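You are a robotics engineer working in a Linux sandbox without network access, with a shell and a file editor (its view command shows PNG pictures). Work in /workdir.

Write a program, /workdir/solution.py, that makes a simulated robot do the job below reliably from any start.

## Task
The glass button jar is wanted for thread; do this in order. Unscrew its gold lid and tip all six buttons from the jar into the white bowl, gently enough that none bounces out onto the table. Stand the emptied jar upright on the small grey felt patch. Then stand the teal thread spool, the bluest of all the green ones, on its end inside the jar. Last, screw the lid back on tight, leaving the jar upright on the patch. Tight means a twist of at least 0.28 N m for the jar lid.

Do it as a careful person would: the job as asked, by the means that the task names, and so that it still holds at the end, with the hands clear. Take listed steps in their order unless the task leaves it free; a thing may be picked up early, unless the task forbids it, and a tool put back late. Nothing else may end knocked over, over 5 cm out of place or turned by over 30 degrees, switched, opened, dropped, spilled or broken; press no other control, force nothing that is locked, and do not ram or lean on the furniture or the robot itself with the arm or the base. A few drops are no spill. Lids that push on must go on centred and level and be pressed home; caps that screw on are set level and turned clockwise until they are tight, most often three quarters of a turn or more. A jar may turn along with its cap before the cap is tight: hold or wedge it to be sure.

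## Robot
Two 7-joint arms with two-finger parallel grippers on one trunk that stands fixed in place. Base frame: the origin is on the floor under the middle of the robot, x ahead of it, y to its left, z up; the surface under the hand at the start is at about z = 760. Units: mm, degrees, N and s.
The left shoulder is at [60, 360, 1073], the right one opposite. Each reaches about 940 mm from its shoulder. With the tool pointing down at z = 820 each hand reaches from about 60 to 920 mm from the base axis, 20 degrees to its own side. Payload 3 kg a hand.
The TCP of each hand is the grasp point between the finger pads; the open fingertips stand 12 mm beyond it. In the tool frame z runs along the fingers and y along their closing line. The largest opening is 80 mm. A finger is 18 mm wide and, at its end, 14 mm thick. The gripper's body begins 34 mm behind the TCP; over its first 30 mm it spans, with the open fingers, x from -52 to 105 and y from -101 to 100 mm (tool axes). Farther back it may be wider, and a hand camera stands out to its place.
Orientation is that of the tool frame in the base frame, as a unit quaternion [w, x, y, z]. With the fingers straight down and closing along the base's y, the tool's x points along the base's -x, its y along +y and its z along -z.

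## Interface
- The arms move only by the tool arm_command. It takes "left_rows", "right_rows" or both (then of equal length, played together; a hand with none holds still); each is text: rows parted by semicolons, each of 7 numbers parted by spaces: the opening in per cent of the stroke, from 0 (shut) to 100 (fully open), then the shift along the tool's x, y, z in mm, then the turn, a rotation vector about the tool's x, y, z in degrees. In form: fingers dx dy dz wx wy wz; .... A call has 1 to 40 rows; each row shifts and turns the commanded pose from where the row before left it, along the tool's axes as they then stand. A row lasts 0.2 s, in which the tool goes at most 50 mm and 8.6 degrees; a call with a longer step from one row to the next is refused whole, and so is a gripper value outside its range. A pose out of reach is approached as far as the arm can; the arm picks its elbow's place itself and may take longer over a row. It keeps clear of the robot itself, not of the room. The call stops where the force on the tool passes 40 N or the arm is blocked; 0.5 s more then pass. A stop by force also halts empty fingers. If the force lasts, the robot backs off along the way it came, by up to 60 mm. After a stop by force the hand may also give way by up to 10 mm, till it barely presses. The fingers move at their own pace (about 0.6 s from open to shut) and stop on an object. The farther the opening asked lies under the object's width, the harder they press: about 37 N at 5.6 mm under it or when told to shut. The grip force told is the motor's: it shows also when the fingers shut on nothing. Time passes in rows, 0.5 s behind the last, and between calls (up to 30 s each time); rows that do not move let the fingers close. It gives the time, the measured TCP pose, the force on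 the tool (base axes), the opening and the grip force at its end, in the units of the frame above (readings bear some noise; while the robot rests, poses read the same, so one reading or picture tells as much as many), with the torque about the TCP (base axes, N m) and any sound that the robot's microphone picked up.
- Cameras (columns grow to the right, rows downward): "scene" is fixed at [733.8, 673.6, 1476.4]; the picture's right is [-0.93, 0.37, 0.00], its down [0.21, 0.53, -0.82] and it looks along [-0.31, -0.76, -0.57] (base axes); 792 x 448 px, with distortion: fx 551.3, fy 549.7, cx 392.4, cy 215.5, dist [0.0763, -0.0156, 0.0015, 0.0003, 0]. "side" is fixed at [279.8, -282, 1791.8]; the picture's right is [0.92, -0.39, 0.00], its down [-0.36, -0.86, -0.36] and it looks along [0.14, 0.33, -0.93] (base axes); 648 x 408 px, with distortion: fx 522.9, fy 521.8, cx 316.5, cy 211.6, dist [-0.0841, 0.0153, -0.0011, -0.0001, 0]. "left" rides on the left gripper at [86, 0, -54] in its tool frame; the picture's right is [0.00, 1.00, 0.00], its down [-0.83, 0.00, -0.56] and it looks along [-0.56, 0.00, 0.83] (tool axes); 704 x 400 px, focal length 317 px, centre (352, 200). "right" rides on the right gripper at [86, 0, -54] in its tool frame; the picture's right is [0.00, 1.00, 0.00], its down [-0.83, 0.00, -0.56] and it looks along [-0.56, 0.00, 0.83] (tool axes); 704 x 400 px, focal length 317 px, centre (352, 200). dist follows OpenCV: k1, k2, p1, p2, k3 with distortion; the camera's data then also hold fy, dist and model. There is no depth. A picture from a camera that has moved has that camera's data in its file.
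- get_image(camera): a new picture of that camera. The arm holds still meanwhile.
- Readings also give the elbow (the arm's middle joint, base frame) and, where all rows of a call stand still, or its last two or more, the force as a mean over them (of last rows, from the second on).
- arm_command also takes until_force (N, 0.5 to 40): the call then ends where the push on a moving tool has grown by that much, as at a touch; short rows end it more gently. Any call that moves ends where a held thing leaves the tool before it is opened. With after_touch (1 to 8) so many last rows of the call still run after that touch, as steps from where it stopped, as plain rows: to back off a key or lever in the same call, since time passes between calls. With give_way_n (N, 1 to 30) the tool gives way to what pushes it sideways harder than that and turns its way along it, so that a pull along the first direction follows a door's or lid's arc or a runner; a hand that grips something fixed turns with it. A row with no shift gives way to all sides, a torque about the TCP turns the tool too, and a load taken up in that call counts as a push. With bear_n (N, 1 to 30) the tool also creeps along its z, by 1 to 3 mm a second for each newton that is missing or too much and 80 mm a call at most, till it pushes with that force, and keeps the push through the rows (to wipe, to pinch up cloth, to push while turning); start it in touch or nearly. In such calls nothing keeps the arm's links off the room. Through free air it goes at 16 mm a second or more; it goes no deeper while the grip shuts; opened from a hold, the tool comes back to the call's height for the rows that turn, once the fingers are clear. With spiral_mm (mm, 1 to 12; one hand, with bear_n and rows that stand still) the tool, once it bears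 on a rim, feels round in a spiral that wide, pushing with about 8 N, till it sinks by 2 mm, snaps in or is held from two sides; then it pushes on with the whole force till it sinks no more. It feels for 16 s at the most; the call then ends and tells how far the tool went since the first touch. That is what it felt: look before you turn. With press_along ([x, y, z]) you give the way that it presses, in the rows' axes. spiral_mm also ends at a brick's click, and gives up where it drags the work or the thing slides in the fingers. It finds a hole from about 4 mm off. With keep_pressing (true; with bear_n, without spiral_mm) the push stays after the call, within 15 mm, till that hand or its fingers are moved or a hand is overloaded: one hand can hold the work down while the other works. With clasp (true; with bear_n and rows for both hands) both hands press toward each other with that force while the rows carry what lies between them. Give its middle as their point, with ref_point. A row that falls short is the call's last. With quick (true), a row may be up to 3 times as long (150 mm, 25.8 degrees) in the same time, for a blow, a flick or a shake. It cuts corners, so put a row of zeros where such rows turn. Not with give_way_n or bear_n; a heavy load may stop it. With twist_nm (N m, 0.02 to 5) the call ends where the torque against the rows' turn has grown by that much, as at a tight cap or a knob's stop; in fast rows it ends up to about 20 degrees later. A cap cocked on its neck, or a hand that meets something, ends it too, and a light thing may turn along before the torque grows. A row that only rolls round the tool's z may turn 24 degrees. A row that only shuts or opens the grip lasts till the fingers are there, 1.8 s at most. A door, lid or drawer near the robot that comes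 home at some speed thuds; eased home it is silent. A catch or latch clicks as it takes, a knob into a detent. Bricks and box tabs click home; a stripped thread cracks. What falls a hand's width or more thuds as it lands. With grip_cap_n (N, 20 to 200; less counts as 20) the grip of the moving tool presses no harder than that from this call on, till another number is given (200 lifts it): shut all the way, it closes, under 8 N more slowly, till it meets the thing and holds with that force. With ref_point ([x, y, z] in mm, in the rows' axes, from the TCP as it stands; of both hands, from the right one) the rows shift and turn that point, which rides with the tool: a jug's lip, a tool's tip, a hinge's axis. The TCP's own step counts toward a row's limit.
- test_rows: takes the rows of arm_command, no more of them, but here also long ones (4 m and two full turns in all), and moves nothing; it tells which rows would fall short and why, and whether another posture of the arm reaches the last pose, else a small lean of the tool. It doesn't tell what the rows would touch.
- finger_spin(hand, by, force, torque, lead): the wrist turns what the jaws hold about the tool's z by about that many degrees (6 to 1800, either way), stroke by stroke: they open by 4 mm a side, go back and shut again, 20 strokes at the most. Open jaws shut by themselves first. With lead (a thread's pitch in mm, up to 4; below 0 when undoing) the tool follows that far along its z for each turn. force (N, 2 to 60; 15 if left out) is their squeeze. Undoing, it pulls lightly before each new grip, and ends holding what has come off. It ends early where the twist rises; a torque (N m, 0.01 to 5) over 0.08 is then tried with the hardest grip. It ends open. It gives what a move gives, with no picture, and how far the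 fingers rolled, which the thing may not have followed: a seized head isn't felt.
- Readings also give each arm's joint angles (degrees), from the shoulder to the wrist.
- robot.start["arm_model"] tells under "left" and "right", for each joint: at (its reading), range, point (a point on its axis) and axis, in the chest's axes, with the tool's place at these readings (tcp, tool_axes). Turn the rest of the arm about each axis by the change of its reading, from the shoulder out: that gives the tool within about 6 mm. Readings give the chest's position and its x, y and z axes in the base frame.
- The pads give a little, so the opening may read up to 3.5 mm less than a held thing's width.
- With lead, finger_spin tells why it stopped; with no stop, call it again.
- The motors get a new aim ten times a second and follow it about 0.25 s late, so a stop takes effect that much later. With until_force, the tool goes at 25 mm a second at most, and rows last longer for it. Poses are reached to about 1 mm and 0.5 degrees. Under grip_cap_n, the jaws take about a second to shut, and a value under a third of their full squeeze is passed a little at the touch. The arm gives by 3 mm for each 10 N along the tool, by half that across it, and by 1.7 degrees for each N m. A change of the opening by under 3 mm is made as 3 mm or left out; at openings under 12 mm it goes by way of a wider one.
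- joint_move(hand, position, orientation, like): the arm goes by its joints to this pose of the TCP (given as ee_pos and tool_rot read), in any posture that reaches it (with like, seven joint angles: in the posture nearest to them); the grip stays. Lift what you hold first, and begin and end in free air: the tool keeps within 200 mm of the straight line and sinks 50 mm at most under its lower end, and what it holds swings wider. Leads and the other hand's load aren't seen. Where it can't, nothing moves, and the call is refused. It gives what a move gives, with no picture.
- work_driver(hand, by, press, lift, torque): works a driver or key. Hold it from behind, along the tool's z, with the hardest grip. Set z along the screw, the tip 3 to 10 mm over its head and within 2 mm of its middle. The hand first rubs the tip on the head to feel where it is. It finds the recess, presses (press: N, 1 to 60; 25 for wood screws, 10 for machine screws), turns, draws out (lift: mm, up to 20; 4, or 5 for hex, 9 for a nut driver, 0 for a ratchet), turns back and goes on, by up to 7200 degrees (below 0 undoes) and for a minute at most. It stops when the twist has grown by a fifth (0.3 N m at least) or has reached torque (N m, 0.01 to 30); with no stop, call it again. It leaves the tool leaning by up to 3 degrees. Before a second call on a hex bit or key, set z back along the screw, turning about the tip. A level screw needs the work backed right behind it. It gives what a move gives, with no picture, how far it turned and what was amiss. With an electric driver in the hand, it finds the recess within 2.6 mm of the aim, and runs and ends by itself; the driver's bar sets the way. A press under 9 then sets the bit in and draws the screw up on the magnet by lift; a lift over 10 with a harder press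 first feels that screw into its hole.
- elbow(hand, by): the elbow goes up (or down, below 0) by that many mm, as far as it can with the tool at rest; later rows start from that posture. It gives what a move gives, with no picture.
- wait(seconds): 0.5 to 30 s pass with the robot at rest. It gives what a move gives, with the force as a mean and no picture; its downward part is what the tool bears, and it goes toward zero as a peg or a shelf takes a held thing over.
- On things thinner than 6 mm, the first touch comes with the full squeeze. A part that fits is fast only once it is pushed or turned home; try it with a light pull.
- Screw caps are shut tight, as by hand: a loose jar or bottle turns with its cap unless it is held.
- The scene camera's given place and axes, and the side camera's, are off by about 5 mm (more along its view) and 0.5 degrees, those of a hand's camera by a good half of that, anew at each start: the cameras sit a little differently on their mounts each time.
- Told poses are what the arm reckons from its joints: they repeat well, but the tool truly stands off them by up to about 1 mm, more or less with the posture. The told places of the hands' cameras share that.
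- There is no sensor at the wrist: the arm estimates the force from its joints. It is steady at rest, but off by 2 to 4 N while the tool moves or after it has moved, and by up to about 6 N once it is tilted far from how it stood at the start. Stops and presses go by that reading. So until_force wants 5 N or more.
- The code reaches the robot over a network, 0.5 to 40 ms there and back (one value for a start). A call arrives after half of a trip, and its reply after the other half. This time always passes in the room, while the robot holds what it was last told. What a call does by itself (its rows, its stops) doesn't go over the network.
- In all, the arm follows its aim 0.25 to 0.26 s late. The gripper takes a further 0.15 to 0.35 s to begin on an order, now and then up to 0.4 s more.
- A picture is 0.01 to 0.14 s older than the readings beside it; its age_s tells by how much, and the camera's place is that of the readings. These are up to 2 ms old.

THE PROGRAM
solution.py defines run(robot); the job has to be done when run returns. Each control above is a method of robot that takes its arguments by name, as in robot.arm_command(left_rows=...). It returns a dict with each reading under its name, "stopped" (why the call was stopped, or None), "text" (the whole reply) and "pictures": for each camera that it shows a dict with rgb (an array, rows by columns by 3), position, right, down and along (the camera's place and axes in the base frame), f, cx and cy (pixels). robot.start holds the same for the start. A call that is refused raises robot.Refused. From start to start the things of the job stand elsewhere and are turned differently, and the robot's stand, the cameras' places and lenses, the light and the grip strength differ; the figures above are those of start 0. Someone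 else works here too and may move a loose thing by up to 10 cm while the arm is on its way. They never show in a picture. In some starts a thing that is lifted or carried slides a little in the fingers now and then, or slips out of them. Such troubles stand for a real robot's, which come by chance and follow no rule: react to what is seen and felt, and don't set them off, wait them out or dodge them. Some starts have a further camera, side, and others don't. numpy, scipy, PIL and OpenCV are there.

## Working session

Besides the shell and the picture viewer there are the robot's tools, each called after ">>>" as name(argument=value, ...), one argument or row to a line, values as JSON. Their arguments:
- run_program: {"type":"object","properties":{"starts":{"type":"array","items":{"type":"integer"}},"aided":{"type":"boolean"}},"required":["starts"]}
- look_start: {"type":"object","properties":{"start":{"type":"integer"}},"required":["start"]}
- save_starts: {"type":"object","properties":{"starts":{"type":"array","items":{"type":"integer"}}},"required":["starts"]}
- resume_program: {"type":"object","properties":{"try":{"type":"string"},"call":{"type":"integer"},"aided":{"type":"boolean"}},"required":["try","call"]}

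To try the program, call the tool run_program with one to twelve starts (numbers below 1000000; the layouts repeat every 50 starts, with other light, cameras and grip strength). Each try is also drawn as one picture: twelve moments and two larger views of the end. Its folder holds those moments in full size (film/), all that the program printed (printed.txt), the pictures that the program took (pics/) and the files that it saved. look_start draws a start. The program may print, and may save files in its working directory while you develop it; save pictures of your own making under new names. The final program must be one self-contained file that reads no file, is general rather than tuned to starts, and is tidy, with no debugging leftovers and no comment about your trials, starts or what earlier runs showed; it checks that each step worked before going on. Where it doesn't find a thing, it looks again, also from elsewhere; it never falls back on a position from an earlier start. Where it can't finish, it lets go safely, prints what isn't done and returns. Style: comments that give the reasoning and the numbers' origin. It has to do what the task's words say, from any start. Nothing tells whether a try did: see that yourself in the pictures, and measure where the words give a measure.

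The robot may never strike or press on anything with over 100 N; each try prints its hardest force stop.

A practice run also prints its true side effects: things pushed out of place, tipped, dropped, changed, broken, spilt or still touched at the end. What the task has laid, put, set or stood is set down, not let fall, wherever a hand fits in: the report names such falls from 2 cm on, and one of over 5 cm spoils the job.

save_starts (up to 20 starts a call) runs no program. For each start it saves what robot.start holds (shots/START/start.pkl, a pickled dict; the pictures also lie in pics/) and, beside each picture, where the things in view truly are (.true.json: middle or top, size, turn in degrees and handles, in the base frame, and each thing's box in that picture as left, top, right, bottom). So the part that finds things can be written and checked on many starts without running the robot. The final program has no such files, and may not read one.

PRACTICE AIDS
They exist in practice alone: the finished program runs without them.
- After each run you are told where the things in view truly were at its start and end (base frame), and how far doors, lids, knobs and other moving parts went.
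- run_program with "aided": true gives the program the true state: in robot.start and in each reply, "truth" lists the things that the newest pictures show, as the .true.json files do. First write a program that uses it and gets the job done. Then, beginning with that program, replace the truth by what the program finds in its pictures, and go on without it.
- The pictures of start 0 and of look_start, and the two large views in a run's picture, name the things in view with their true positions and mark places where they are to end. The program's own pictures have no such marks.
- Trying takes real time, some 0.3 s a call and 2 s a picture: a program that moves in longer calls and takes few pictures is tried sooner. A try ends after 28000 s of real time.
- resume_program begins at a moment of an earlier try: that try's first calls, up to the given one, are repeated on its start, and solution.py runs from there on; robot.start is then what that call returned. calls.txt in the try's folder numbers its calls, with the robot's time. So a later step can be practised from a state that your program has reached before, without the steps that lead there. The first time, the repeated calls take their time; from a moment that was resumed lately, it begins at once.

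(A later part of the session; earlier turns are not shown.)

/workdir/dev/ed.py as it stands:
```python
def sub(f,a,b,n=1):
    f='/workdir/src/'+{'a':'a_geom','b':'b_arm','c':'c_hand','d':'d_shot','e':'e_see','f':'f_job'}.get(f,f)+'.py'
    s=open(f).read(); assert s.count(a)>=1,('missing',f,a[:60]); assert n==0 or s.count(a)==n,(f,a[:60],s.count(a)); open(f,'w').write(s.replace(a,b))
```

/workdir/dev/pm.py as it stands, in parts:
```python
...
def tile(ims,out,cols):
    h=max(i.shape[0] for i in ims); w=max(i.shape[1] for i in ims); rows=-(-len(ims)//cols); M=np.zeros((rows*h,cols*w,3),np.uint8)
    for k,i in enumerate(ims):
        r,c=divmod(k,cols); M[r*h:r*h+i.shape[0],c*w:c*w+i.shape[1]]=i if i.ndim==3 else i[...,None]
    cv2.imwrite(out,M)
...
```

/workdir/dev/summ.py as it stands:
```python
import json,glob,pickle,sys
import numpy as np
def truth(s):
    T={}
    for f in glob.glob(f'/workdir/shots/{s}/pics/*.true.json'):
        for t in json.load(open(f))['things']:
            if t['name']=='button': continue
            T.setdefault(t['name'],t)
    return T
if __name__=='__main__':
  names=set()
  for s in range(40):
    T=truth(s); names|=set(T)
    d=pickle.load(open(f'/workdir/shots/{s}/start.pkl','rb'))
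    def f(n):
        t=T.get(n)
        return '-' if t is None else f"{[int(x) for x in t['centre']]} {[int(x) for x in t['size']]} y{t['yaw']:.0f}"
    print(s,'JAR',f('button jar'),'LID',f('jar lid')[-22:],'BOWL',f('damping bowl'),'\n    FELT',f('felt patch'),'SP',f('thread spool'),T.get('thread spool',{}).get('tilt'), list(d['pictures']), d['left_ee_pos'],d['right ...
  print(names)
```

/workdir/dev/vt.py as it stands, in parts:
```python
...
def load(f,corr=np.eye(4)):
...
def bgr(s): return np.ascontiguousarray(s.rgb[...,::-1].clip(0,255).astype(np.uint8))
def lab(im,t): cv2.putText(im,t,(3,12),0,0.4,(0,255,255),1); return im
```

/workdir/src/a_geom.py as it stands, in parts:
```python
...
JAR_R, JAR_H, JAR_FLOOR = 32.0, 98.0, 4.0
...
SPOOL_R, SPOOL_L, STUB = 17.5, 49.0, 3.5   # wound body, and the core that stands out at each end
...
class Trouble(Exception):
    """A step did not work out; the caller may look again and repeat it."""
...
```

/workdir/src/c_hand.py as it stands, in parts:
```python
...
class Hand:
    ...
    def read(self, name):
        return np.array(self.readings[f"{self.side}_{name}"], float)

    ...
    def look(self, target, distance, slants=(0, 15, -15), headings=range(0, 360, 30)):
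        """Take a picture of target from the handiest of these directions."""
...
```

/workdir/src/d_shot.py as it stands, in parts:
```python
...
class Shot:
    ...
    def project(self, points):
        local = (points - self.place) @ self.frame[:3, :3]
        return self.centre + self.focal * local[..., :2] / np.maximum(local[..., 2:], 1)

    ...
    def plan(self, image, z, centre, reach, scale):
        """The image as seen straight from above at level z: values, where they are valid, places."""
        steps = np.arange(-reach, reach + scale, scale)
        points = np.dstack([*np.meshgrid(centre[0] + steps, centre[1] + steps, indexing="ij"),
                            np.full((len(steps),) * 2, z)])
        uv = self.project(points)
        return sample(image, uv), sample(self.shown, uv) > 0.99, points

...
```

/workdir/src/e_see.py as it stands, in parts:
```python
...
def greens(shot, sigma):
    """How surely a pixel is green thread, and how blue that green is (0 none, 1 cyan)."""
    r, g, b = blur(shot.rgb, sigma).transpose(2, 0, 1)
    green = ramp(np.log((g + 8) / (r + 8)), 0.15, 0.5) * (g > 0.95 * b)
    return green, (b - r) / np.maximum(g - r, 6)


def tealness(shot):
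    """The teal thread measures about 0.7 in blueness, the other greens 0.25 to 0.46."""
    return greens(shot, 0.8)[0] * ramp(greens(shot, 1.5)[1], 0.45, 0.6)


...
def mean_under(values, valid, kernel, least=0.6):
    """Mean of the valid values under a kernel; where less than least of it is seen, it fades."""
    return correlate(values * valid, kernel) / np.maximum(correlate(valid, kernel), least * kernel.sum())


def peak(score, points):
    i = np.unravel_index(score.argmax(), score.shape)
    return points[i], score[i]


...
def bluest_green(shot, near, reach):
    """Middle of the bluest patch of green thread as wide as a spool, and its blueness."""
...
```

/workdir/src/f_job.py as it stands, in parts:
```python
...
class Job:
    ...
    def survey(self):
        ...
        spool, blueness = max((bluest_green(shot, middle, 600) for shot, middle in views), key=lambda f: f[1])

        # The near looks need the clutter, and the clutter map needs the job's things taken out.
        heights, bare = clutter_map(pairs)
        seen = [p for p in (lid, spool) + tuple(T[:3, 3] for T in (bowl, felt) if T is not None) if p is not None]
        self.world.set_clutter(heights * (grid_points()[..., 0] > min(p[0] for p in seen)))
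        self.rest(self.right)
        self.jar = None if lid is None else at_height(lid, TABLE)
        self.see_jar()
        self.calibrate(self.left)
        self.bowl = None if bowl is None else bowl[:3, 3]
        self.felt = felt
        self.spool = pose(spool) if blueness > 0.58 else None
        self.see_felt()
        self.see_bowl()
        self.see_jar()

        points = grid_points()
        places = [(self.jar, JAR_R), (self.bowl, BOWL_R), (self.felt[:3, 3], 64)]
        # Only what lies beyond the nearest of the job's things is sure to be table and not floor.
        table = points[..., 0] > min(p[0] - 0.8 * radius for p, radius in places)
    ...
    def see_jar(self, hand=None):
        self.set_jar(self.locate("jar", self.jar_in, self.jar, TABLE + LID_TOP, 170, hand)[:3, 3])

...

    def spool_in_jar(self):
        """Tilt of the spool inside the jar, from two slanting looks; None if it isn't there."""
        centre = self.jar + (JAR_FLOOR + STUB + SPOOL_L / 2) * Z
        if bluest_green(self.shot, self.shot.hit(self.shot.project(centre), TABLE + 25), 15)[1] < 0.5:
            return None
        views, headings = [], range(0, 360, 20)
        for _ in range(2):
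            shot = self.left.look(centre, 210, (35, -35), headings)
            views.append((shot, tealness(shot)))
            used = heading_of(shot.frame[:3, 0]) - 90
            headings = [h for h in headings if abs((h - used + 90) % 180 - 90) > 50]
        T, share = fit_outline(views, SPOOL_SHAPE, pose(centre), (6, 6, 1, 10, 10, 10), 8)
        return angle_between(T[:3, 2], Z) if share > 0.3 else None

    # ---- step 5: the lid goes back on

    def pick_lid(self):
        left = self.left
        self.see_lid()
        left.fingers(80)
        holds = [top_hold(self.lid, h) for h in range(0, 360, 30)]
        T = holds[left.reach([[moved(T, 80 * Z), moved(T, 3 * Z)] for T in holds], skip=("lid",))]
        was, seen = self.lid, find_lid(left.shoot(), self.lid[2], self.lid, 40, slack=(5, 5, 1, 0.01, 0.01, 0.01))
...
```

```bash
cd /workdir; cat src/d_shot.py src/e_see.py
```

```text
# ---------------------------------------------------------------- pictures

def told_pose(picture):
    return pose(picture["position"], np.transpose([picture[k] for k in ("right", "down", "along")]))


def blur(image, sigma):
    return cv2.GaussianBlur(image, (0, 0), sigma)


def sample(image, uv):
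    """Image values at pixel places; pixel (0, 0) has its middle at (0.5, 0.5)."""
    flat = (uv.reshape(-1, uv.shape[-2], 2) - 0.5).astype(np.float32)
    values = cv2.remap(image, flat, None, cv2.INTER_LINEAR, borderMode=cv2.BORDER_REPLICATE)
    return values.reshape(uv.shape[:-1] + image.shape[2:])


def table_tint(picture):
    """Channel gains that make the table grey; it fills the brighter half of a view from above."""
    rgb = blur(picture["rgb"].astype(np.float32), 2).reshape(-1, 3)
    level = rgb.mean(1)
    colour = np.median(rgb[(level > np.median(level[rgb.max(1) < 245])) & (rgb.max(1) < 245)], 0)
    return (colour.mean() / colour).astype(np.float32)


class Shot:
    """One picture with its camera's place, white-balanced, and with hidden parts marked."""

    def __init__(self, picture, correction, gains):
        self.told = told_pose(picture)
        self.frame = self.told @ correction
        self.focal = np.array([picture["f"], picture.get("fy", picture["f"])], float)
        self.centre = np.array([picture["cx"], picture["cy"]], float)
        rgb = np.ascontiguousarray(picture["rgb"])
        if picture.get("dist") is not None:
            K = np.vstack([np.column_stack([np.diag(self.focal), self.centre]), Z])
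            rgb = cv2.undistort(rgb, K, np.array(picture["dist"], float))
        # Balancing must not tint what is burnt out, so all channels are cut at the same level.
        self.rgb = np.minimum(rgb * gains, 255 * gains.min()).astype(np.float32)
        self.shown = np.zeros(rgb.shape[:2], np.float32)
        self.shown[2:-2, 2:-2] = 1

    @property
    def place(self):
        return self.frame[:3, 3]

    def project(self, points):
        local = (points - self.place) @ self.frame[:3, :3]
        return self.centre + self.focal * local[..., :2] / np.maximum(local[..., 2:], 1)

    def hit(self, uv, z):
        """Where the lines of sight through these pixels meet the level z."""
        flat = (np.asarray(uv) - self.centre) / self.focal
        sight = np.concatenate([flat, np.ones_like(flat[..., :1])], -1) @ self.frame[:3, :3].T
        return self.place + sight * (z - self.place[2]) / np.minimum(sight[..., 2:], -1e-3)

    def cover(self, points):
        """Mask of the pixels inside the outline of a convex solid."""
        mask = np.zeros(self.shown.shape, np.uint8)
        if ((points - self.place) @ self.frame[:3, 2]).min() > 5:
            cv2.fillConvexPoly(mask, cv2.convexHull(self.project(points).astype(np.int32)), 1)
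        return mask > 0

    def hide_gripper(self, T, opening, margin):
        """Mark what a gripper at T hides: pads, slanting shanks and body, grown by margin mm."""
        m, inner = margin, opening / 2
        solids = [[(x, side * y, z) for x in (-9 - m, 9 + m) for y, z in section]
                  for side in (-1, 1) for section in (
                      [(y, z) for y in (inner - m, inner + 14 + m) for z in (12 + m, -8 - m)],
                      [(inner + 4 - m, -8), (inner + 16 + m, -4), (inner + 14 - m, -36), (inner + 38 + m, -36)])]
        solids.append([(x, y, z) for x in (-20, 20) for y in (-100, 100) for z in (-34, -110)])
        for solid in solids:
            self.shown[self.cover(np.array(solid) @ T[:3, :3].T + T[:3, 3])] = 0

    def plan(self, image, z, centre, reach, scale):
        """The image as seen straight from above at level z: values, where they are valid, places."""
        steps = np.arange(-reach, reach + scale, scale)
        points = np.dstack([*np.meshgrid(centre[0] + steps, centre[1] + steps, indexing="ij"),
                            np.full((len(steps),) * 2, z)])
        uv = self.project(points)
        return sample(image, uv), sample(self.shown, uv) > 0.99, points

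    def tones(self, sigma):
        """Log brightness, and how yellow and how green each pixel is, free of the exposure."""
        r, g, b = np.log(blur(self.rgb, sigma) + 8).transpose(2, 0, 1)
        return (r + g + b) / 3, (r + g) / 2 - b, g - r


# ---------------------------------------------------------------- finding things

def ramp(value, zero, one):
    return ((value - zero) / (one - zero)).clip(0, 1)


def goldness(shot):
    """The gold measures 0.4 to 0.8 in yellow, the jar's cream label and the floor under 0.25."""
    _, yellow, green = shot.tones(0.8)
    return ramp(yellow, 0.15, 0.45) * ramp(green, -0.42, -0.28) * ramp(green, 0.2, 0.08)


def greens(shot, sigma):
    """How surely a pixel is green thread, and how blue that green is (0 none, 1 cyan)."""
    r, g, b = blur(shot.rgb, sigma).transpose(2, 0, 1)
    green = ramp(np.log((g + 8) / (r + 8)), 0.15, 0.5) * (g > 0.95 * b)
    return green, (b - r) / np.maximum(g - r, 6)


def tealness(shot):
    """The teal thread measures about 0.7 in blueness, the other greens 0.25 to 0.46."""
    return greens(shot, 0.8)[0] * ramp(greens(shot, 1.5)[1], 0.45, 0.6)


def circle(radius, z=0.0):
    a = np.linspace(0, 2 * np.pi, 60, endpoint=False)
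    return np.column_stack([radius * np.cos(a), radius * np.sin(a), np.full(60, z)])


# Points whose hull is each thing's outline, in its own frame. The lid's origin is the middle of its
# top, the jar's that of its base, the spool's its centre with z along the core.
LID_SHAPE = np.vstack([circle(LID_R), circle(LID_R, -LID_H)])
CAPPED_SHAPE = np.vstack([circle(LID_R), circle(LID_R - 0.5, RING_H - LID_TOP)])
RING_SHAPE = circle(RING_R, RING_H)
JAR_SHAPE = np.vstack([circle(JAR_R + 1), circle(JAR_R + 1, 70), circle(LID_R + 1, LID_TOP + 1)])
SPOOL_SHAPE = np.vstack([circle(SPOOL_R - inset, end * (SPOOL_L / 2 - 1.5 + inset))
                         for end in (-1, 1) for inset in (0, 1.5)])
FELT_SHAPE = np.array([(a * FELT_SIZE[0] / 2, b * FELT_SIZE[1] / 2, 0) for a in (-1, 1) for b in (-1, 1)])


def outline(shot, points):
    """Sides of the convex outline of points in the picture: starts, vectors, outward normals."""
    uv = shot.project(points)
    corners = uv[cv2.convexHull(uv.astype(np.float32), returnPoints=False)[:, 0]]
    sides = np.roll(corners, -1, 0) - corners
    return corners, sides, unit(sides[:, ::-1] * (1, -1))


def fit_outline(views, shape, T, slack, search, ridge=False):
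    """Move a shape from the pose T until its outline lies on the edge of a score image.

    views are (shot, score) pairs, with the score high inside the thing, or along a thin ridge.
    slack is how far each of the shifts along, and turns about, the base axes may be expected to go.
    search is how many mm off the outline may be. Gives the pose and the share of the visible
    outline that was found.
    """
    def placed(x):
        x = x * slack
        return pose(T[:3, 3] + x[:3], turn(x[3:], 1) @ T[:3, :3])

    def offsets(x):
        points = shape @ placed(x)[:3, :3].T + placed(x)[:3, 3]
        parts = []
        for (shot, _), edge in zip(views, edges):
            corners, _, normals = outline(shot, points)
            parts.append((edge @ normals.T - (corners * normals).sum(1)).max(1))
        return np.concatenate(parts)

    def misfit(x):
        # Edges far off the outline belong to something else and count less and less. Neighbouring
        # edge points err together, so all of them count as about a dozen good to a pixel.
        d = offsets(x) / spread
        return np.append(0.3 * spread * np.sign(d) * np.sqrt(np.log1p(d * d)), x)

    slack, x = np.array(slack, float), np.zeros(6)
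    for width in (search, search, search / 2, search / 4, 0):
        edges, tried = [], 0
        for shot, score in views:
            corners, sides, normals = outline(shot, shape @ placed(x)[:3, :3].T + placed(x)[:3, 3])
            ends = np.cumsum(np.linalg.norm(sides, axis=1))
            along = (np.arange(150) + 0.5) * ends[-1] / 150
            i = np.searchsorted(ends, along)
            spots = corners[i] + sides[i] - unit(sides[i]) * (ends[i] - along)[:, None]
            per_mm = shot.focal[0] / max((placed(x)[:3, :3] @ shape.mean(0) + placed(x)[:3, 3] - shot.place)
                                         @ shot.frame[:3, 2], 30)
            reach = 4 + width * per_mm
            t = np.arange(-reach, reach + 0.1, 0.25)
            profiles = sample(score, spots[:, None] + t[:, None] * normals[i][:, None])
            if ridge:   # matched to the ring's 3 mm wire
                response = ndimage.gaussian_filter1d(profiles, 4 * max(per_mm, 1), axis=1)
            else:       # a full step comes out near 1
                response = -16 * ndimage.gaussian_filter1d(profiles, 4, axis=1, order=1)
            best = (response * np.exp(-0.5 * (t / reach) ** 2)).argmax(1)
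            edge = spots + t[best, None] * normals[i]
            shown = sample(shot.shown, np.stack([spots, edge])).min(0) > 0.99
            found = shown & (response[np.arange(150), best] > 0.15) & (abs(t[best]) < reach - 0.5)
            edges.append(edge[found])
            tried += shown.sum()
        if sum(map(len, edges)) < 20:
            return T, 0.0
        spread = max(1.0, reach / 5)
        x = least_squares(misfit, x, diff_step=None, max_nfev=15).x
    return placed(x), (abs(offsets(x)) < max(1.5, 0.7 * per_mm)).sum() / max(tried, 50)


def correlate(image, kernel):
    return cv2.filter2D(image.astype(np.float32), -1, kernel.astype(np.float32), borderType=cv2.BORDER_CONSTANT)


def stencil(reach, scale):
    steps = scale * np.arange(-int(reach / scale), int(reach / scale) + 1)
    return np.meshgrid(steps, steps, indexing="ij")


def mean_under(values, valid, kernel, least=0.6):
    """Mean of the valid values under a kernel; where less than least of it is seen, it fades."""
    return correlate(values * valid, kernel) / np.maximum(correlate(valid, kernel), least * kernel.sum())


def peak(score, points):
    i = np.unravel_index(score.argmax(), score.shape)
    return points[i], score[i]


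ON_TABLE = (5, 5, 0.01, 0.01, 0.01, 0.01)   # slack of a thing that stands at a known height
ANY_HEIGHT = (5, 5, 10, 0.01, 0.01, 0.01)
ANY_WAY = (5, 5, 5, 8, 8, 8)


def find_lid(shot, z, near, reach, shape=LID_SHAPE, slack=ON_TABLE):
    """Pose of a gold lid whose top is at about the level z, or None."""
    gold = goldness(shot)
    values, valid, points = shot.plan(gold, z, near, reach + 40, 2.0)
    radius = np.hypot(*stencil(40, 2.0))
    score = mean_under(values, valid, radius < LID_R - 2) - mean_under(values, valid, abs(radius - LID_R - 8) < 4)
    for _ in range(3):
        centre, match = peak(score, points)
        if match < 0.35:
            break
        T, share = fit_outline([(shot, gold)], shape, pose(centre), slack, 10)
        if share > 0.6:
            return T
        score[apart(points, centre) < 40] = 0
    return None


def find_ring(shot, base, near, reach, slack=ON_TABLE):
    """Pose of the open jar, standing at the level base, from the gold ring on its neck; or None."""
    gold = goldness(shot)
    values, valid, points = shot.plan(gold, base + RING_H, near, reach + 40, 1.5)
    off = np.hypot(*stencil(36, 1.5)) - RING_R
    wire, within, without = (mean_under(values, valid, abs(off - d) < 2) for d in (0, -7, 7))
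    centre, match = peak(wire - np.maximum(within, without), points)
    T, share = fit_outline([(shot, gold)], RING_SHAPE, pose(at_height(centre, base)), slack, 6, ridge=True)
    return T if match > 0.1 and share > 0.55 else None


def slopes(shot, z, near, reach, scale):
    """Plan view of the sharp edges (gradient per mm), of brightness and of colourfulness.

    Shadows have soft borders, and taking out the blurred gradient drops them.
    """
    light, yellow, green = shot.tones(0.7)
    values, valid, points = shot.plan(np.dstack([light, np.hypot(yellow, green)]), z, near, reach, scale)
    light, colour = values.transpose(2, 0, 1)
    dx, dy = np.gradient(blur(light, 0.8) - blur(light, 3), scale)
    return dx, dy, light, blur(colour, 2), ndimage.binary_erosion(valid, iterations=2), points


def find_bowl(shot, near, reach, least=0.7):
    """Pose of the bowl's foot, or None, and its match.

    White on white, it shows by its rim, of which the share least has to be in view.
    """
    dx, dy, light, colour, valid, points = slopes(shot, TABLE + BOWL_H, near, reach + 70, 1.5)
    if not valid.any():
        return None, 0.0
    weight = valid * (dx * dx + dy * dy) / (dx * dx + dy * dy + 0.003 ** 2)
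    x, y = stencil(66, 1.5)
    radius = np.hypot(x, y)
    rim = abs(radius - BOWL_R + 1) < 2.5
    # Even multiples of the angle let dark-to-light and light-to-dark edges count alike, and three
    # of them make the match sharp in direction: a rim scores over 0.44, other things up to 0.3.
    score = sum(correlate(weight * wave(k * np.arctan2(dy, dx)), rim * wave(k * np.arctan2(y, x)))
                for k in (2, 4, 6) for wave in (np.cos, np.sin)) / 3
    score /= np.maximum(correlate(valid, rim), least * rim.sum())
    white = (colour < 0.15) & (light > np.percentile(light[valid], 75) - 0.9)
    score *= ramp(mean_under(white, valid, abs(radius - 50) < 8, 0.8 * least), 0.3, 0.7)
    centre, match = peak(score * (points[..., 0] > GRID_ORIGIN[0] + 60) * (apart(points, near) < reach + 10), points)
    # With so little room to stray in, a close search can trust a weaker match.
    return pose(at_height(centre, TABLE)) if match > (0.36 if reach > 30 else 0.25) else None, match


def find_felt(shot, near, reach, least=0.7):
    """Pose of the felt's top, or None, and its match.

    It is a dark, plain and colourless rectangle; the share least of its border has to be in view.
    """
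    dx, dy, light, colour, valid, points = slopes(shot, TABLE + FELT_H, near, reach + 70, 2.0)
    size = np.sqrt(dx * dx + dy * dy + 0.015 ** 2)
    dx, dy = dx / size * valid, dy / size * valid
    grey = (colour < 0.2) * (size < 0.03)
    x, y = stencil(68, 2.0)
    best = (0, near, 0)
    for heading in range(0, 180, 4):
        u, v = toward(heading)[:2], toward(heading + 90)[:2]
        a, b = x * u[0] + y * u[1], x * v[0] + y * v[1]
        over_a, over_b = abs(a) - FELT_SIZE[0] / 2, abs(b) - FELT_SIZE[1] / 2
        border = abs(np.maximum(over_a, over_b)) < 2
        normal = np.where((over_a > over_b)[..., None], np.sign(a)[..., None] * u, np.sign(b)[..., None] * v)
        score = ((correlate(dx, border * normal[..., 0]) + correlate(dy, border * normal[..., 1]))
                 / np.maximum(correlate(valid, border), least * border.sum()))
        inside = abs(np.maximum(over_a, over_b) + 9) < 4
        centre, match = peak(score * mean_under(grey, valid, inside, least - 0.25), points)
        best = max(best, (match, centre, heading), key=lambda b: b[0])
    match, centre, heading = best
    return pose(centre, turn(Z, heading)) if match > 0.55 else None, match


def buttons_in(shot, jar):
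    """Whether anything as big as a button shows on the floor of the jar, seen from straight above."""
    values, valid, points = shot.plan(np.log(blur(shot.rgb, 1.5) + 8), jar[2] + JAR_FLOOR + 2, jar, 30, 1.0)
    floor = valid & (apart(points, jar) < 26)
    odd = floor & (abs(values - np.percentile(values[floor], 40, axis=0)).max(-1) > 0.3)
    return ndimage.binary_opening(ndimage.binary_closing(odd, iterations=2), np.hypot(*stencil(5, 1)) < 5.5).any()


def bluest_green(shot, near, reach):
    """Middle of the bluest patch of green thread as wide as a spool, and its blueness."""
    green, blue = greens(shot, 1.0)
    values, valid, points = shot.plan(np.dstack([green, green * blue]), TABLE + 25, near, reach + 15, 2.0)
    patch = np.hypot(*stencil(12, 2.0)) < 12
    share = mean_under(values[..., 0], valid, patch)
    return peak(mean_under(values[..., 1], valid, patch) / np.maximum(share, 0.5) * (share > 0.85), points)


def find_spool(shot, near, reach):
    """Pose of the teal spool, lying or standing on the table, or None."""
    centre, blueness = bluest_green(shot, near, reach)
    if blueness < 0.55:
        return None
    teal = tealness(shot)
    values, _, points = shot.plan(teal, TABLE + SPOOL_R, centre, 60, 1.0)
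    labels, _ = ndimage.label(ndimage.binary_opening(values > 0.5, iterations=4))
    patch = points[labels == max(labels[55:66, 55:66].max(), 1)]
    if len(patch) < 500:
        return None
    middle, lengthwise = patch.mean(0), np.linalg.eigh(np.cov(patch.T))[1][:, 2]
    lying = fit_outline([(shot, teal)], SPOOL_SHAPE, pose(middle, swing(Z, lengthwise)), (5, 5, 0.01, 0.01, 0.01, 15), 6)
    middle = shot.hit(shot.project(middle), TABLE + SPOOL_L / 2 + STUB)
    standing = fit_outline([(shot, teal)], SPOOL_SHAPE, pose(middle), ON_TABLE, 6)
    T, share = max(lying, standing, key=lambda fit: fit[1])
    return T if share > 0.45 else None


def bare_table(shot):
    """Mask of the table's bare top: the largest smooth and colourless stretch of the picture."""
    light, yellow, green = shot.tones(1.2)
    rough = np.hypot(*np.gradient(light)) > 0.022
    level = np.percentile(light[shot.shown > 0], 75)
    plain = ~rough & (np.hypot(yellow, green) < 0.16) & (light > level - 1.0) & (shot.shown > 0)
    # Specks are grain or stains; opening then cuts the leaks through faint outlines.
    labels, _ = ndimage.label(~plain, np.ones((3, 3)))
    plain |= np.bincount(labels.ravel())[labels] < 25
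    labels, _ = ndimage.label(ndimage.binary_opening(plain, np.hypot(*stencil(4, 1)) < 4.5))
    sizes = np.bincount(labels.ravel())
    sizes[0] = 0
    return labels == sizes.argmax()


def stereo_points(first, second):
    """Points that stand above the table, from two shots of which second is taken further right."""
    uv = np.dstack(np.indices(first.shown.shape)[::-1]) + 0.5
    ground = first.hit(uv, TABLE)
    # Laid over each other at the table's level, the shots differ only by the parallax of height.
    there = second.project(ground)
    pair = [np.log(rgb + 8) for rgb in (first.rgb, sample(second.rgb, there))]
    pair = [(128 + 70 * (blur(p, 0.8) - np.median(p))).clip(0, 255).astype(np.uint8) for p in pair]
    matcher = cv2.StereoSGBM_create(minDisparity=-4, numDisparities=96, blockSize=7, P1=1200, P2=6000,
                                    uniquenessRatio=15, speckleWindowSize=200, speckleRange=1)
    parallax = matcher.compute(*(np.pad(p, ((0, 0), (96, 4), (0, 0)), "edge") for p in pair))[:, 96:-4] / 16
    good = ((parallax > 0) & (first.shown > 0) & ~bare_table(first)
            & (sample(second.shown, there - np.dstack([parallax, 0 * parallax])) > 0.99))
    sight = ground[good] - first.place
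    base = np.linalg.norm(second.place - first.place)
    return first.place + sight / (1 + parallax[good] * (sight @ first.frame[:3, 2]) / (first.focal[0] * base))[:, None]


def clutter_map(pairs):
    """Height of whatever stands on each cell of the map, and the cells seen to be bare."""
    points = np.vstack([stereo_points(*pair) for pair in pairs])
    bare = np.zeros(GRID_SHAPE, bool)
    for shot in (shot for pair in pairs for shot in pair):
        table = bare_table(shot).astype(np.float32)
        bare |= sample(table, shot.project(grid_points())) > 0.99
        # A point through which some camera sees bare table is a false match.
        uv = shot.project(points).astype(int).clip(0, np.array(table.shape[::-1]) - 1)
        points = points[table[uv[:, 1], uv[:, 0]] == 0]
    cells = np.rint((points[:, :2] - GRID_ORIGIN) / CELL).astype(int)
    inside = ((cells >= 0) & (cells < GRID_SHAPE)).all(1)
    heights = np.zeros(GRID_SHAPE)
    np.maximum.at(heights, tuple(cells[inside].T), points[inside, 2] - TABLE)
    return np.where(bare, 0, np.maximum(ndimage.median_filter(heights, 3), 15)), bare


def obstacles_round(shot, spool):
    """Places at half a spool's height, near the teal one, where there is something else."""
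    green = greens(shot, 1.0)[0] > 0.5
    itself = ndimage.binary_dilation(shot.cover(SPOOL_SHAPE @ spool[:3, :3].T + spool[:3, 3]), iterations=3)
    # Contact shadows and cores border on the thread; they are not things of their own.
    other = ~bare_table(shot) & ~ndimage.binary_dilation(green, iterations=22)
    taken = ndimage.binary_opening((green & ~itself) | other, iterations=2)
    values, valid, points = shot.plan(taken.astype(np.float32), spool[2, 3], spool[:3, 3], 90, 1.5)
    return points[(values > 0.5) & valid]


def camera_correction(sightings):
    """The camera's true place in its told frame, from (told frame, pose) sightings of the lid.

    The lid stands still at a known height, so all that differs between the sightings is the
    camera's doing. The priors are the 3 mm and 0.3 degrees that the cameras are said to be off.
    Also gives the worst misfit in mm.
    """
    seen = [(told, np.linalg.inv(told) @ T[:, 3]) for told, T in sightings]

    def misfit(x):
        correction = pose(x[:3], turn(x[3:6], 1))
        tops = np.array([(told @ correction @ local)[:3] for told, local in seen])
        return np.concatenate([(tops - at_height(x[6:], TABLE + LID_TOP)).ravel() / 0.5, x[:3] / 3, x[3:6] / 0.3])

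    fit = least_squares(misfit, np.append(np.zeros(6), sightings[0][1][:2, 3]))
    return pose(fit.x[:3], turn(fit.x[3:6], 1)), 0.5 * abs(fit.fun[:-6]).max()
```

```bash
cd /workdir; cat dev/vt.py dev/pm.py dev/dbg.py mk lg; ls runs/024_start5 | head -80
```

```text
import sys,glob,pickle,re,os
sys.path.insert(0,'/workdir/dev')
exec(''.join(open(f).read() for f in sorted(glob.glob('/workdir/src/[a-e]_*.py'))))
from pm import tile
np.set_printoptions(precision=2,suppress=True,linewidth=170)
_g={}
def load(f,corr=np.eye(4)):
    p=pickle.load(open(f,'rb')); d=os.path.dirname(f); side=f[:-4].split('_')[-1]
    if 'gains' in p: g=p['gains']; corr=p['corr']
    else:
        if (d,side) not in _g: _g[d,side]=table_tint(pickle.load(open(glob.glob(f'{d}/*survey_{side}.pkl')[0],'rb')))
        g=_g[d,side]
    s=Shot(p,corr,g); s.hide_gripper(p['tcp'],p.get('opening',80),p.get('margin',4)); s.p=p; s.f=f
    s.name='/'.join(f.split('/')[-2:])[:-4].replace('_start','s')
    s.T={}
    for t in p['truth'] or []:
        if t['name']=='thread spool' and t['size'][0]!=35 or t['name']=='felt patch' and t['size'][:2]!=[73,103]: continue
        s.T[t['name']]=dict(t,c=np.array(t['centre'],float))
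    return s
def files(pat,runs='01[67]*'): return sorted(glob.glob(f'/workdir/runs/{runs}/{pat}.pkl'))
def bgr(s): return np.ascontiguousarray(s.rgb[...,::-1].clip(0,255).astype(np.uint8))
def lab(im,t): cv2.putText(im,t,(3,12),0,0.4,(0,255,255),1); return im
import sys,pickle,cv2,numpy as np
def pm(files,out,cols,scale,draw=None):
    ims=[]
    for f in files:
        p=pickle.load(open(f,'rb')); im=np.ascontiguousarray(p['rgb'][...,::-1])
        if draw: im=draw(p,im,f)
        im=cv2.resize(im,None,fx=scale,fy=scale,interpolation=cv2.INTER_AREA)
        cv2.putText(im,'/'.join(f.split('/')[-2:])[:-4].replace('_start','s'),(3,12),0,0.4,(0,255,255),1); ims.append(im)
    tile(ims,out,cols)
def tile(ims,out,cols):
    h=max(i.shape[0] for i in ims); w=max(i.shape[1] for i in ims); rows=-(-len(ims)//cols); M=np.zeros((rows*h,cols*w,3),np.uint8)
    for k,i in enumerate(ims):
        r,c=divmod(k,cols); M[r*h:r*h+i.shape[0],c*w:c*w+i.shape[1]]=i if i.ndim==3 else i[...,None]
    cv2.imwrite(out,M)
if __name__=='__main__': pm(sys.argv[4:],sys.argv[1],int(sys.argv[2]),float(sys.argv[3]))


# ======== development wrapper (not part of the final program)
import pickle, time, functools, traceback, sys, os
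np.set_printoptions(precision=1, suppress=True, linewidth=200)
_real_run = run
RESUME = None
EXTRA = None
def run(robot):
    logf = open('log.txt', 'w'); S = dict(n=0, calls=0, depth=0, t=0.0, truth={}, job=None, stack=[])
    def log(*a):
        print('%4d %6.1f' % (S['calls'], S['t']), '  ' * S['depth'] + ' '.join(str(x) for x in a), file=logf, flush=True)
    globals()['LOG'] = log; globals()['DBG'] = S
    def take_truth(r):
        for t in r.get('truth') or []:
            if t['name'] == 'thread spool' and t['size'][0] != 35 or t['name'] == 'felt patch' and t['size'][:2] != [73, 103]: continue
            S['truth'][t['name']] = t
    take_truth(robot.start)
    class P:
        Refused = robot.Refused
        start = robot.start
        def __getattr__(s, k):
            f = getattr(robot, k)
            def g(**kw):
                S['calls'] += 1
                if k == 'joint_move' and S['job'] is not None:
                    h = getattr(S['job'], kw['hand']); qs = np.linspace(h.q, np.radians(kw['like']), 12)
                    a, ra = h.arm.balls(qs); b, rb = h.other.arm.balls(h.other.q)
                    G = np.linalg.norm(a[:, :, None] - b, axis=-1) - ra[:, None] - rb
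                    i = np.unravel_index(G.argmin(), G.shape); S['jm'] = 'gap %.0f (start %.0f end %.0f) links %d %d' % (G.min(), G[0].min(), G[-1].min(), LINK[i[1]], LINK[i[2]])
                    jm = (kw['hand'], h.q, np.radians(kw['like']), h.other.q)
                    S.setdefault('jms', []).append([jm, False]); pickle.dump(S['jms'], open('jms.pk', 'wb'))
                try: r = f(**kw)
                except robot.Refused as e:
                    log('REFUSED', k, str(e)[:200], S.get('jm'))
                    if k == 'joint_move': S['jms'][-1][1] = True; pickle.dump(S['jms'], open('jms.pk', 'wb'))
                    raise
                S['t'] = r.get('t', S['t']); S['last'] = r
                if k == 'get_image': take_truth(r)
                if k == 'test_rows':
                    if 'fall short' in r['text']: log('test_rows:', r['text'][:160].replace('\n', ' '))
                elif r.get('stopped'): log('STOP', k, str(r['stopped'])[:150], 'F', r['left_force'], r['right_force'])
                for line in r['text'].split('\n'):
                    if k != 'test_rows' and any(w in line for w in ('sound', 'heard', 'out of reach', 'thud', 'click')): log('TEXT', line[:160])
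                return r
            return g
    def short(v):
        if isinstance(v, np.ndarray):
            if v.shape == (4, 4): return 'T%s z%s' % (v[:3, 3], (v[:3, 2] * 100).round().astype(int))
            return str(v) if v.size < 8 else 'arr'
        if isinstance(v, Hand): return v.side
        if isinstance(v, (float, np.floating)): return '%.2f' % v
        if isinstance(v, (list, tuple)): return '[%d]' % len(v) if len(v) > 3 else '(' + ','.join(short(x) for x in v) + ')'
        if isinstance(v, (int, str, bool, np.integer, np.bool_)) or v is None: return str(v)
        return '.'
    def err(name, p):
        t = S['truth'].get(name)
        return '' if t is None or p is None else 'err %s' % (np.array(p[:2]) - t['centre'][:2])
    def trace(owner, name, brief=False):
        f = getattr(owner, name) if not isinstance(owner, dict) else owner[name]
        @functools.wraps(f)
        def g(*a, **k):
            if owner is Job: S['job'] = a[0]
            who = (a[0].side + '.') if owner is Hand else ''
            args = ' '.join(short(x) for x in a[1:])
            if not brief: log(who + name, args); S['depth'] += 1; S['stack'].append(name)
            if owner is Job and not S['stack'][:-1] and name != 'let_go':
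                j = a[0]; rb = j.left.robot; j.left.robot = j.right.robot = None; sh = j.__dict__.pop('shot', None)
                pics = j.left.readings.pop('pictures', None)
                try: pickle.dump(state_of(j), open('state_%d_%s.st' % (S['calls'], name), 'wb'))
                finally: j.left.robot = j.right.robot = rb; j.shot = sh
            t0 = time.process_time()
            try: r = f(*a, **k)
            except Trouble as e:
                log('!!', name, e); raise
            finally:
                if not brief: S['depth'] -= 1; S['stack'].pop()
            dt = time.process_time() - t0
            extra = ''
            if name in ('see_jar', 'see_bowl', 'see_felt', 'see_lid', 'see_spool'):
                j = a[0]; key = name[4:]; p = getattr(j, key); p = p[:3, 3] if p.ndim == 2 else p
                extra = '%s %s' % (p, err(dict(jar='button jar', bowl='damping bowl', felt='felt patch', lid='jar lid', spool='thread spool')[key], p))
            if name == 'calibrate': extra = short(a[1].correction)
            if name == 'fingers': extra = 'opening %.1f' % a[0].read('opening')
            if name == 'feel': extra = short(a[0].pose)
            if brief or r is not None or extra: log((who + name + ' ' + args) if brief else '<' + name, '->', short(r), extra, 'cpu %.1f' % dt if dt > 1 and brief else '')
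            return r
        if isinstance(owner, dict): owner[name] = g
        else: setattr(owner, name, g)
    def state_of(j):
        d = {k: tuple(v) if isinstance(v, Hold) else v for k, v in j.__dict__.items() if k not in ('left', 'right', 'world', 'robot')}
        hands = {h.side: {k: v for k, v in h.__dict__.items() if k not in ('robot', 'other', 'world', 'readings', 'arm')} for h in (j.left, j.right)}
        return d, hands, j.world.__dict__, dict(arm_model=robot.start.get('arm_model'), **{'chest position': robot.start.get('chest position')})
    for name, f in list(Job.__dict__.items()):
        if callable(f) and name not in QUIET and not name.startswith('__'): trace(Job, name, name in BRIEF)
    for name in ('rank', 'fingers', 'feel', 'try_travel'): trace(Hand, name, True)
    for name in GLOBALS:
        if name in globals(): trace(globals(), name, True)
    shoot = Hand.shoot
    def shoot2(h):
        s = shoot(h); r = S['last']; p = dict(r['pictures'][h.side])
        p.update(truth=r.get('truth'), tcp=h.pose, other=h.other.pose, other_opening=float(h.other.read('opening')), gains=h.gains, corr=np.eye(4) if h.correction is None else h.correction, opening=float(h.read('opening')), margin=4 if h.correction is None else 2, held=h.held, other_held=h.other.held)
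        name = '%03d_%s_%s.pkl' % (S['calls'], [x for x in S['stack'] if x not in ('locate',)][-1] if S['stack'] else 'x', h.side)
        pickle.dump(p, open(name, 'wb')); log('shot', name); return s
    Hand.shoot = shoot2
    proxy = P()
    try:
        if RESUME:
            d, hands, world, start = pickle.load(open(RESUME[0], 'rb'))
            S['calls'] = int(os.path.basename(RESUME[0]).split('_')[1])
            first = pickle.load(open('/workdir/dev/pics0.pkl', 'rb'))
            P.start = dict(robot.start, **{k: v for k, v in start.items() if v is not None}, pictures=first)
            robot.start.update({k: v for k, v in start.items() if v is not None})
            job = Job(proxy); job.__dict__.update(d); job.world.__dict__.update(world); job.hold = job.hold and Hold(*job.hold)
            for h in (job.left, job.right): h.__dict__.update(hands[h.side])
            if EXTRA: return EXTRA(job, proxy)
            work(job, proxy, RESUME[1])
        else: _real_run(proxy)
    except Exception:
        print(traceback.format_exc()[-900:]); log(traceback.format_exc())
QUIET = ('on_felt', 'set_jar', 'set_lid', 'set_spool', 'set_bowl', 'level_paths', 'over_mouth', 'into_mouth', 'free_spots', 'jar_in', 'locate')
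BRIEF = ('spool_grips',)
GLOBALS = ('find_lid', 'find_ring', 'find_bowl', 'find_felt', 'find_spool', 'camera_correction', 'bluest_green', 'fit_outline')
def work(job, robot, first):
    global Job
    keep = Job
    class Skip:
        def __init__(s, r): s.on = False
        def __getattr__(s, k):
            f = getattr(job, k)
            def g():
                if k == first: s.on = True
                if s.on: return f()
            return g if k in ('survey', 'open_jar', 'pour', 'check_empty', 'jar_to_felt', 'spool_to_jar', 'close_jar') else f
    Job = Skip
    _real_run(robot)
#!/bin/bash
# ./mk            final program;  ./mk d  with debug wrapper;  ./mk d STATEFILE STEP [extra.py]  resume
cd /workdir
python3 - "$@" <<'P'
import sys,glob
s='\n\n'.join(open(f).read().rstrip('\n')+'\n' for f in sorted(glob.glob('src/*.py')))
a=sys.argv[1:]
if a:
    s+=open('dev/dbg.py').read()
    if len(a)>2: s+='\nRESUME=(%r,%r)\n'%('/workdir/'+a[1],a[2])
    if len(a)>3: s+=open(a[3]).read()
    if len(a)==2: s+=open(a[1]).read()
open('solution.py','w').write(s)
compile(s,'solution.py','exec')
P
python3 -m pyflakes solution.py 2>/dev/null | grep -v "imported but\|redefinition" ; wc -l solution.py
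#!/bin/bash
# ./lg RUN FROMCALL TOCALL [extra grep -v pattern]
awk -v a=${2:-0} -v b=${3:-9999} '$1+0>=a && $1+0<=b' /workdir/runs/$1*/log.txt | grep -v "\.rank\|_travel\|  rest \|${4:-fit_outline}" | sed 's/  */ /g; s/ -> None//; s/ arr//g; s/\.00//g; s/\[ /[/g; s/ \]/]/g; s/z\[0 0 100\]//g' | cut -c1-150
056_see_jar_left.pkl
064_hold_jar_right.pkl
066_hold_jar_right.pkl
068_hold_jar_right.pkl
077_open_jar_left.pkl
110_see_jar_in_hand_right.pkl
113_see_jar_in_hand_right.pkl
115_see_jar_in_hand_right.pkl
117_see_jar_in_hand_right.pkl
122_see_jar_in_hand_right.pkl
124_see_felt_left.pkl
128_see_jar_in_hand_right.pkl
138_see_felt_left.pkl
140_see_jar_left.pkl
142_check_empty_left.pkl
144_see_jar_left.pkl
147_see_spool_left.pkl
151_spool_shift_left.pkl
157_see_spool_left.pkl
160_spool_shift_left.pkl
165_see_spool_in_hand_left.pkl
173_see_spool_left.pkl
178_spool_shift_left.pkl
183_see_spool_in_hand_left.pkl
188_see_spool_in_hand_left.pkl
190_see_spool_in_hand_left.pkl
198_see_jar_left.pkl
204_see_jar_left.pkl
206_see_spool_left.pkl
208_see_spool_left.pkl
210_see_spool_left.pkl
212_see_spool_left.pkl
215_see_spool_left.pkl
217_see_spool_left.pkl
219_see_spool_left.pkl
222_see_spool_left.pkl
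224_see_spool_left.pkl
226_see_spool_left.pkl
229_see_spool_left.pkl
234_see_jar_left.pkl
236_see_spool_left.pkl
238_see_spool_left.pkl
240_see_spool_left.pkl
242_see_spool_left.pkl
244_see_spool_left.pkl
246_see_spool_left.pkl
248_see_spool_left.pkl
250_see_spool_left.pkl
252_see_spool_left.pkl
254_see_spool_left.pkl
257_see_spool_left.pkl
262_see_jar_left.pkl
264_see_spool_left.pkl
266_see_spool_left.pkl
268_see_spool_left.pkl
270_see_spool_left.pkl
273_see_spool_left.pkl
275_see_spool_left.pkl
277_see_spool_left.pkl
280_see_spool_left.pkl
282_see_spool_left.pkl
284_see_spool_left.pkl
287_see_spool_left.pkl
calls.txt
film
film.png
log.txt
pics
printed.txt
solution.py
```

```bash
cd /workdir; cat > /tmp/a.py <<'E'
exec(open('/workdir/dev/vt.py').read())
ims=[]
for n in ('142_check_empty','144_see_jar','198_see_jar','204_see_jar','206_see_spool','208_see_spool'):
    s=load(f'/workdir/runs/024_start5/{n}_left.pkl')
    c=np.array([342,265,820.]); uv=s.project(c).astype(int)
    im=bgr(s); 
    def crop(im):
        p=cv2.copyMakeBorder(im,100,100,100,100,cv2.BORDER_CONSTANT)
        return cv2.resize(p[uv[1]:uv[1]+200,uv[0]:uv[0]+200],None,fx=1.6,fy=1.6)
    g,b=greens(s,1.0)
    ims+= [lab(crop(im),n), crop((np.dstack([g*b.clip(0,1),g,tealness(s)])*255).astype(np.uint8))]
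    print(n, s.place, [ (k,v['c']) for k,v in s.T.items() if k in('thread spool','button jar')])
tile(ims,'/tmp/a.png',4)
E
python3 /tmp/a.py
```

```text
142_check_empty [ 344.18  260.51 1012.95] [('button jar', array([342., 265., 812.])), ('thread spool', array([758.,  89., 778.]))]
144_see_jar [ 344.81  262.47 1030.14] [('button jar', array([342., 265., 812.])), ('thread spool', array([758.,  89., 778.]))]
198_see_jar [ 418.29  220.1  1005.91] [('button jar', array([342., 265., 812.])), ('thread spool', array([341., 265., 795.]))]
204_see_jar [ 387.49  262.04 1023.28] [('button jar', array([342., 265., 812.])), ('thread spool', array([341., 265., 795.]))]
206_see_spool [390.64 291.05 969.17] [('button jar', array([342., 265., 812.])), ('thread spool', array([341., 265., 795.]))]
208_see_spool [ 344.91  263.56 1116.46] [('button jar', array([342., 265., 812.])), ('thread spool', array([341., 265., 795.]))]
```

View /tmp/a.png

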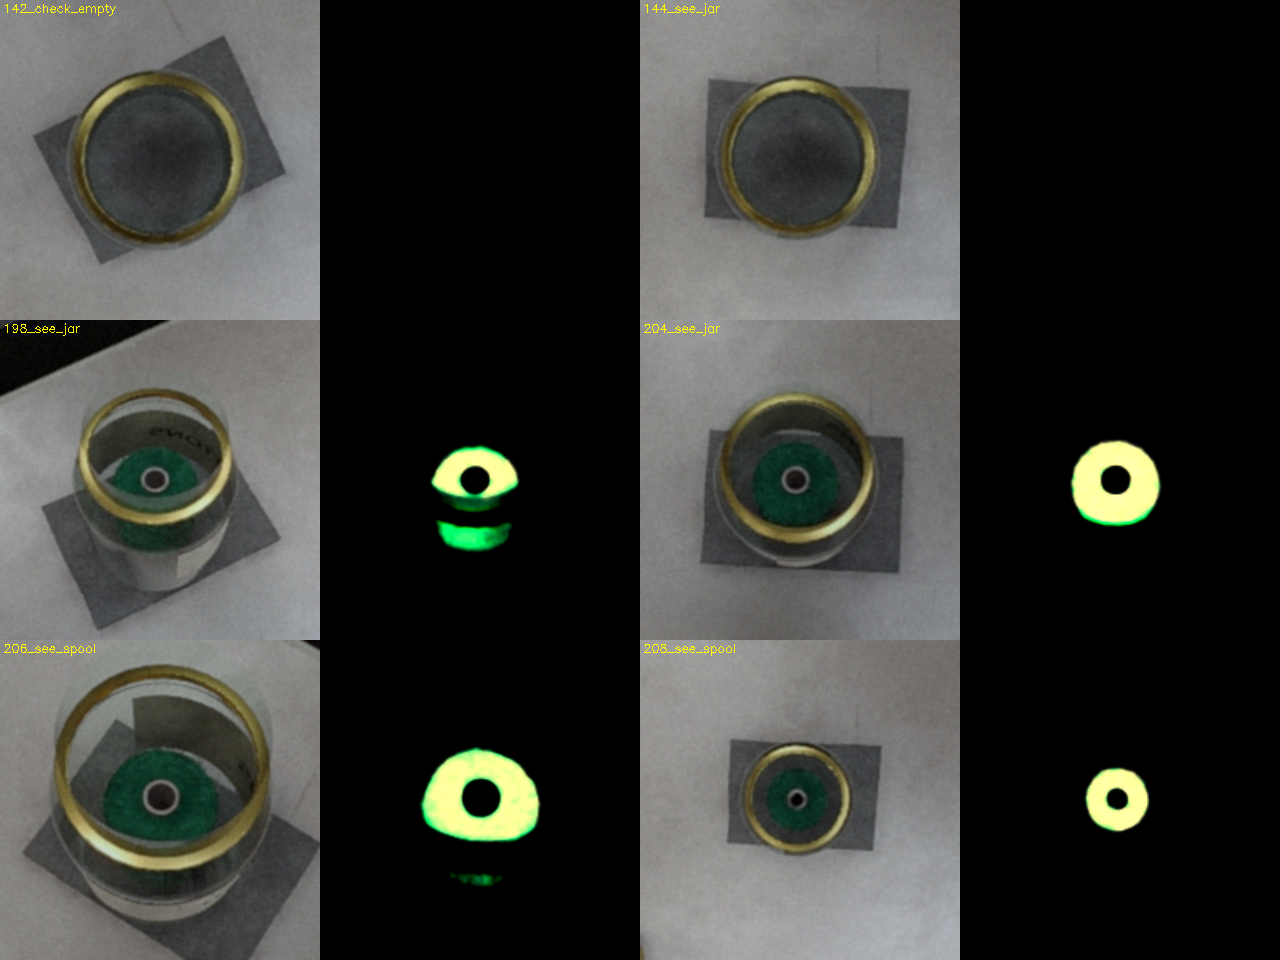

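```bash
cd /workdir; cat > /tmp/e.py <<'E'
exec(open('dev/ed.py').read())
sub('e','''    share = mean_under(values[..., 0], valid, patch)
    return peak(mean_under(values[..., 1], valid, patch) / np.maximum(share, 0.5) * (share > 0.85), points)
''','''    share, blueness = (mean_under(v, valid, patch) for v in values.transpose(2, 0, 1))
    solid = mean_under(ndimage.binary_fill_holes(values[..., 0] > 0.5), valid, patch)   # the core leaves a hole
    return peak(blueness / np.maximum(share, 0.5) * (solid > 0.85), points)
''')
sub('e','''ndimage.binary_opening(values > 0.5, iterations=4))''','''ndimage.binary_opening(ndimage.binary_fill_holes(values > 0.5), iterations=4))''')
sub('e','''def bare_table(shot):''','''def spool_lean(shot, jar):
    """Which way the spool in the jar leans, seen from straight above; None if there is no spool.

    Upright, the core is in the middle of the thread. It can also rest on the thread's edge, 17
    degrees over, and the core is then about 4 mm off. That offset is what is given.
    """
    values, _, points = shot.plan(greens(shot, 0.8)[0], jar[2] + JAR_FLOOR + STUB + SPOOL_L, jar, JAR_R, 0.5)
    whole = ndimage.binary_fill_holes(values > 0.5)
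    core = ndimage.binary_opening(whole & (values <= 0.5), iterations=5)
    if whole.sum() * 0.5 ** 2 < 0.6 * np.pi * SPOOL_R ** 2:
        return None
    return points[core].mean(0) - points[whole].mean(0) if core.any() else SPOOL_R * X


def bare_table(shot):''')
s=open('src/f_job.py').read()
a=s.index('    def spool_in_jar(self):'); b=s.index('    # ---- step 5')
s=s[:a]+'''    def spool_in_jar(self):
        self.see_jar()
        return spool_lean(self.left.look(self.jar + JAR_H * Z, 200, (0,)), self.jar)

'''+s[b:]
open('src/f_job.py','w').write(s)
sub('f','''        self.see_jar()
        if self.spool_in_jar() is None:''','''        lean = self.spool_in_jar()
        if lean is None:''')
sub('f','''            self.see_jar()
        tilt = self.spool_in_jar()
        if tilt is None:
            raise Trouble("the spool is not in the jar")
        if tilt > 6:''','''            lean = self.spool_in_jar()
        if lean is None:
            raise Trouble("the spool is not in the jar")
        if np.linalg.norm(lean) > 2:''')
E
python3 /tmp/e.py; cat > /tmp/a.py <<'E'
exec(open('/workdir/dev/vt.py').read())
for n in ('142_check_empty','144_see_jar','198_see_jar','204_see_jar','206_see_spool','208_see_spool'):
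    s=load(f'/workdir/runs/024_start5/{n}_left.pkl')
    print(n, spool_lean(s,np.array([342,265,763.])), bluest_green(s,np.array([342,265,763.]),40))
E
python3 /tmp/a.py; ls runs/024_start5/*.st; ./mk d runs/024_start5/state_142_spool_to_jar.st spool_to_jar; cat dev/fake.py | grep -n "spool_in_jar\|bluest\|buttons_in"
```

```text
142_check_empty None (array([287., 210., 785.]), np.float64(0.0))
144_see_jar None (array([287., 210., 785.]), np.float64(0.0))
198_see_jar [-2.66  2.12  0.  ] (array([323., 276., 785.]), np.float64(0.6105907500242298))
204_see_jar [-1.58  0.18  0.  ] (array([339., 258., 785.]), np.float64(0.6476940088073242))
206_see_spool [-0.04 -0.12  0.  ] (array([333., 252., 785.]), np.float64(0.5995715723621494))
208_see_spool [-0.37  0.2   0.  ] (array([347., 268., 785.]), np.float64(0.6311182502234143))
1986 solution.py
101:      bluest_green=lambda shot,near,reach:(O['spool'][:3,3].copy(),.7*(seen(shot,'spool',near,reach) is not None)),
102:      buttons_in=lambda *a:0)ls: cannot access 'runs/024_start5/*.st': No such file or directory
```

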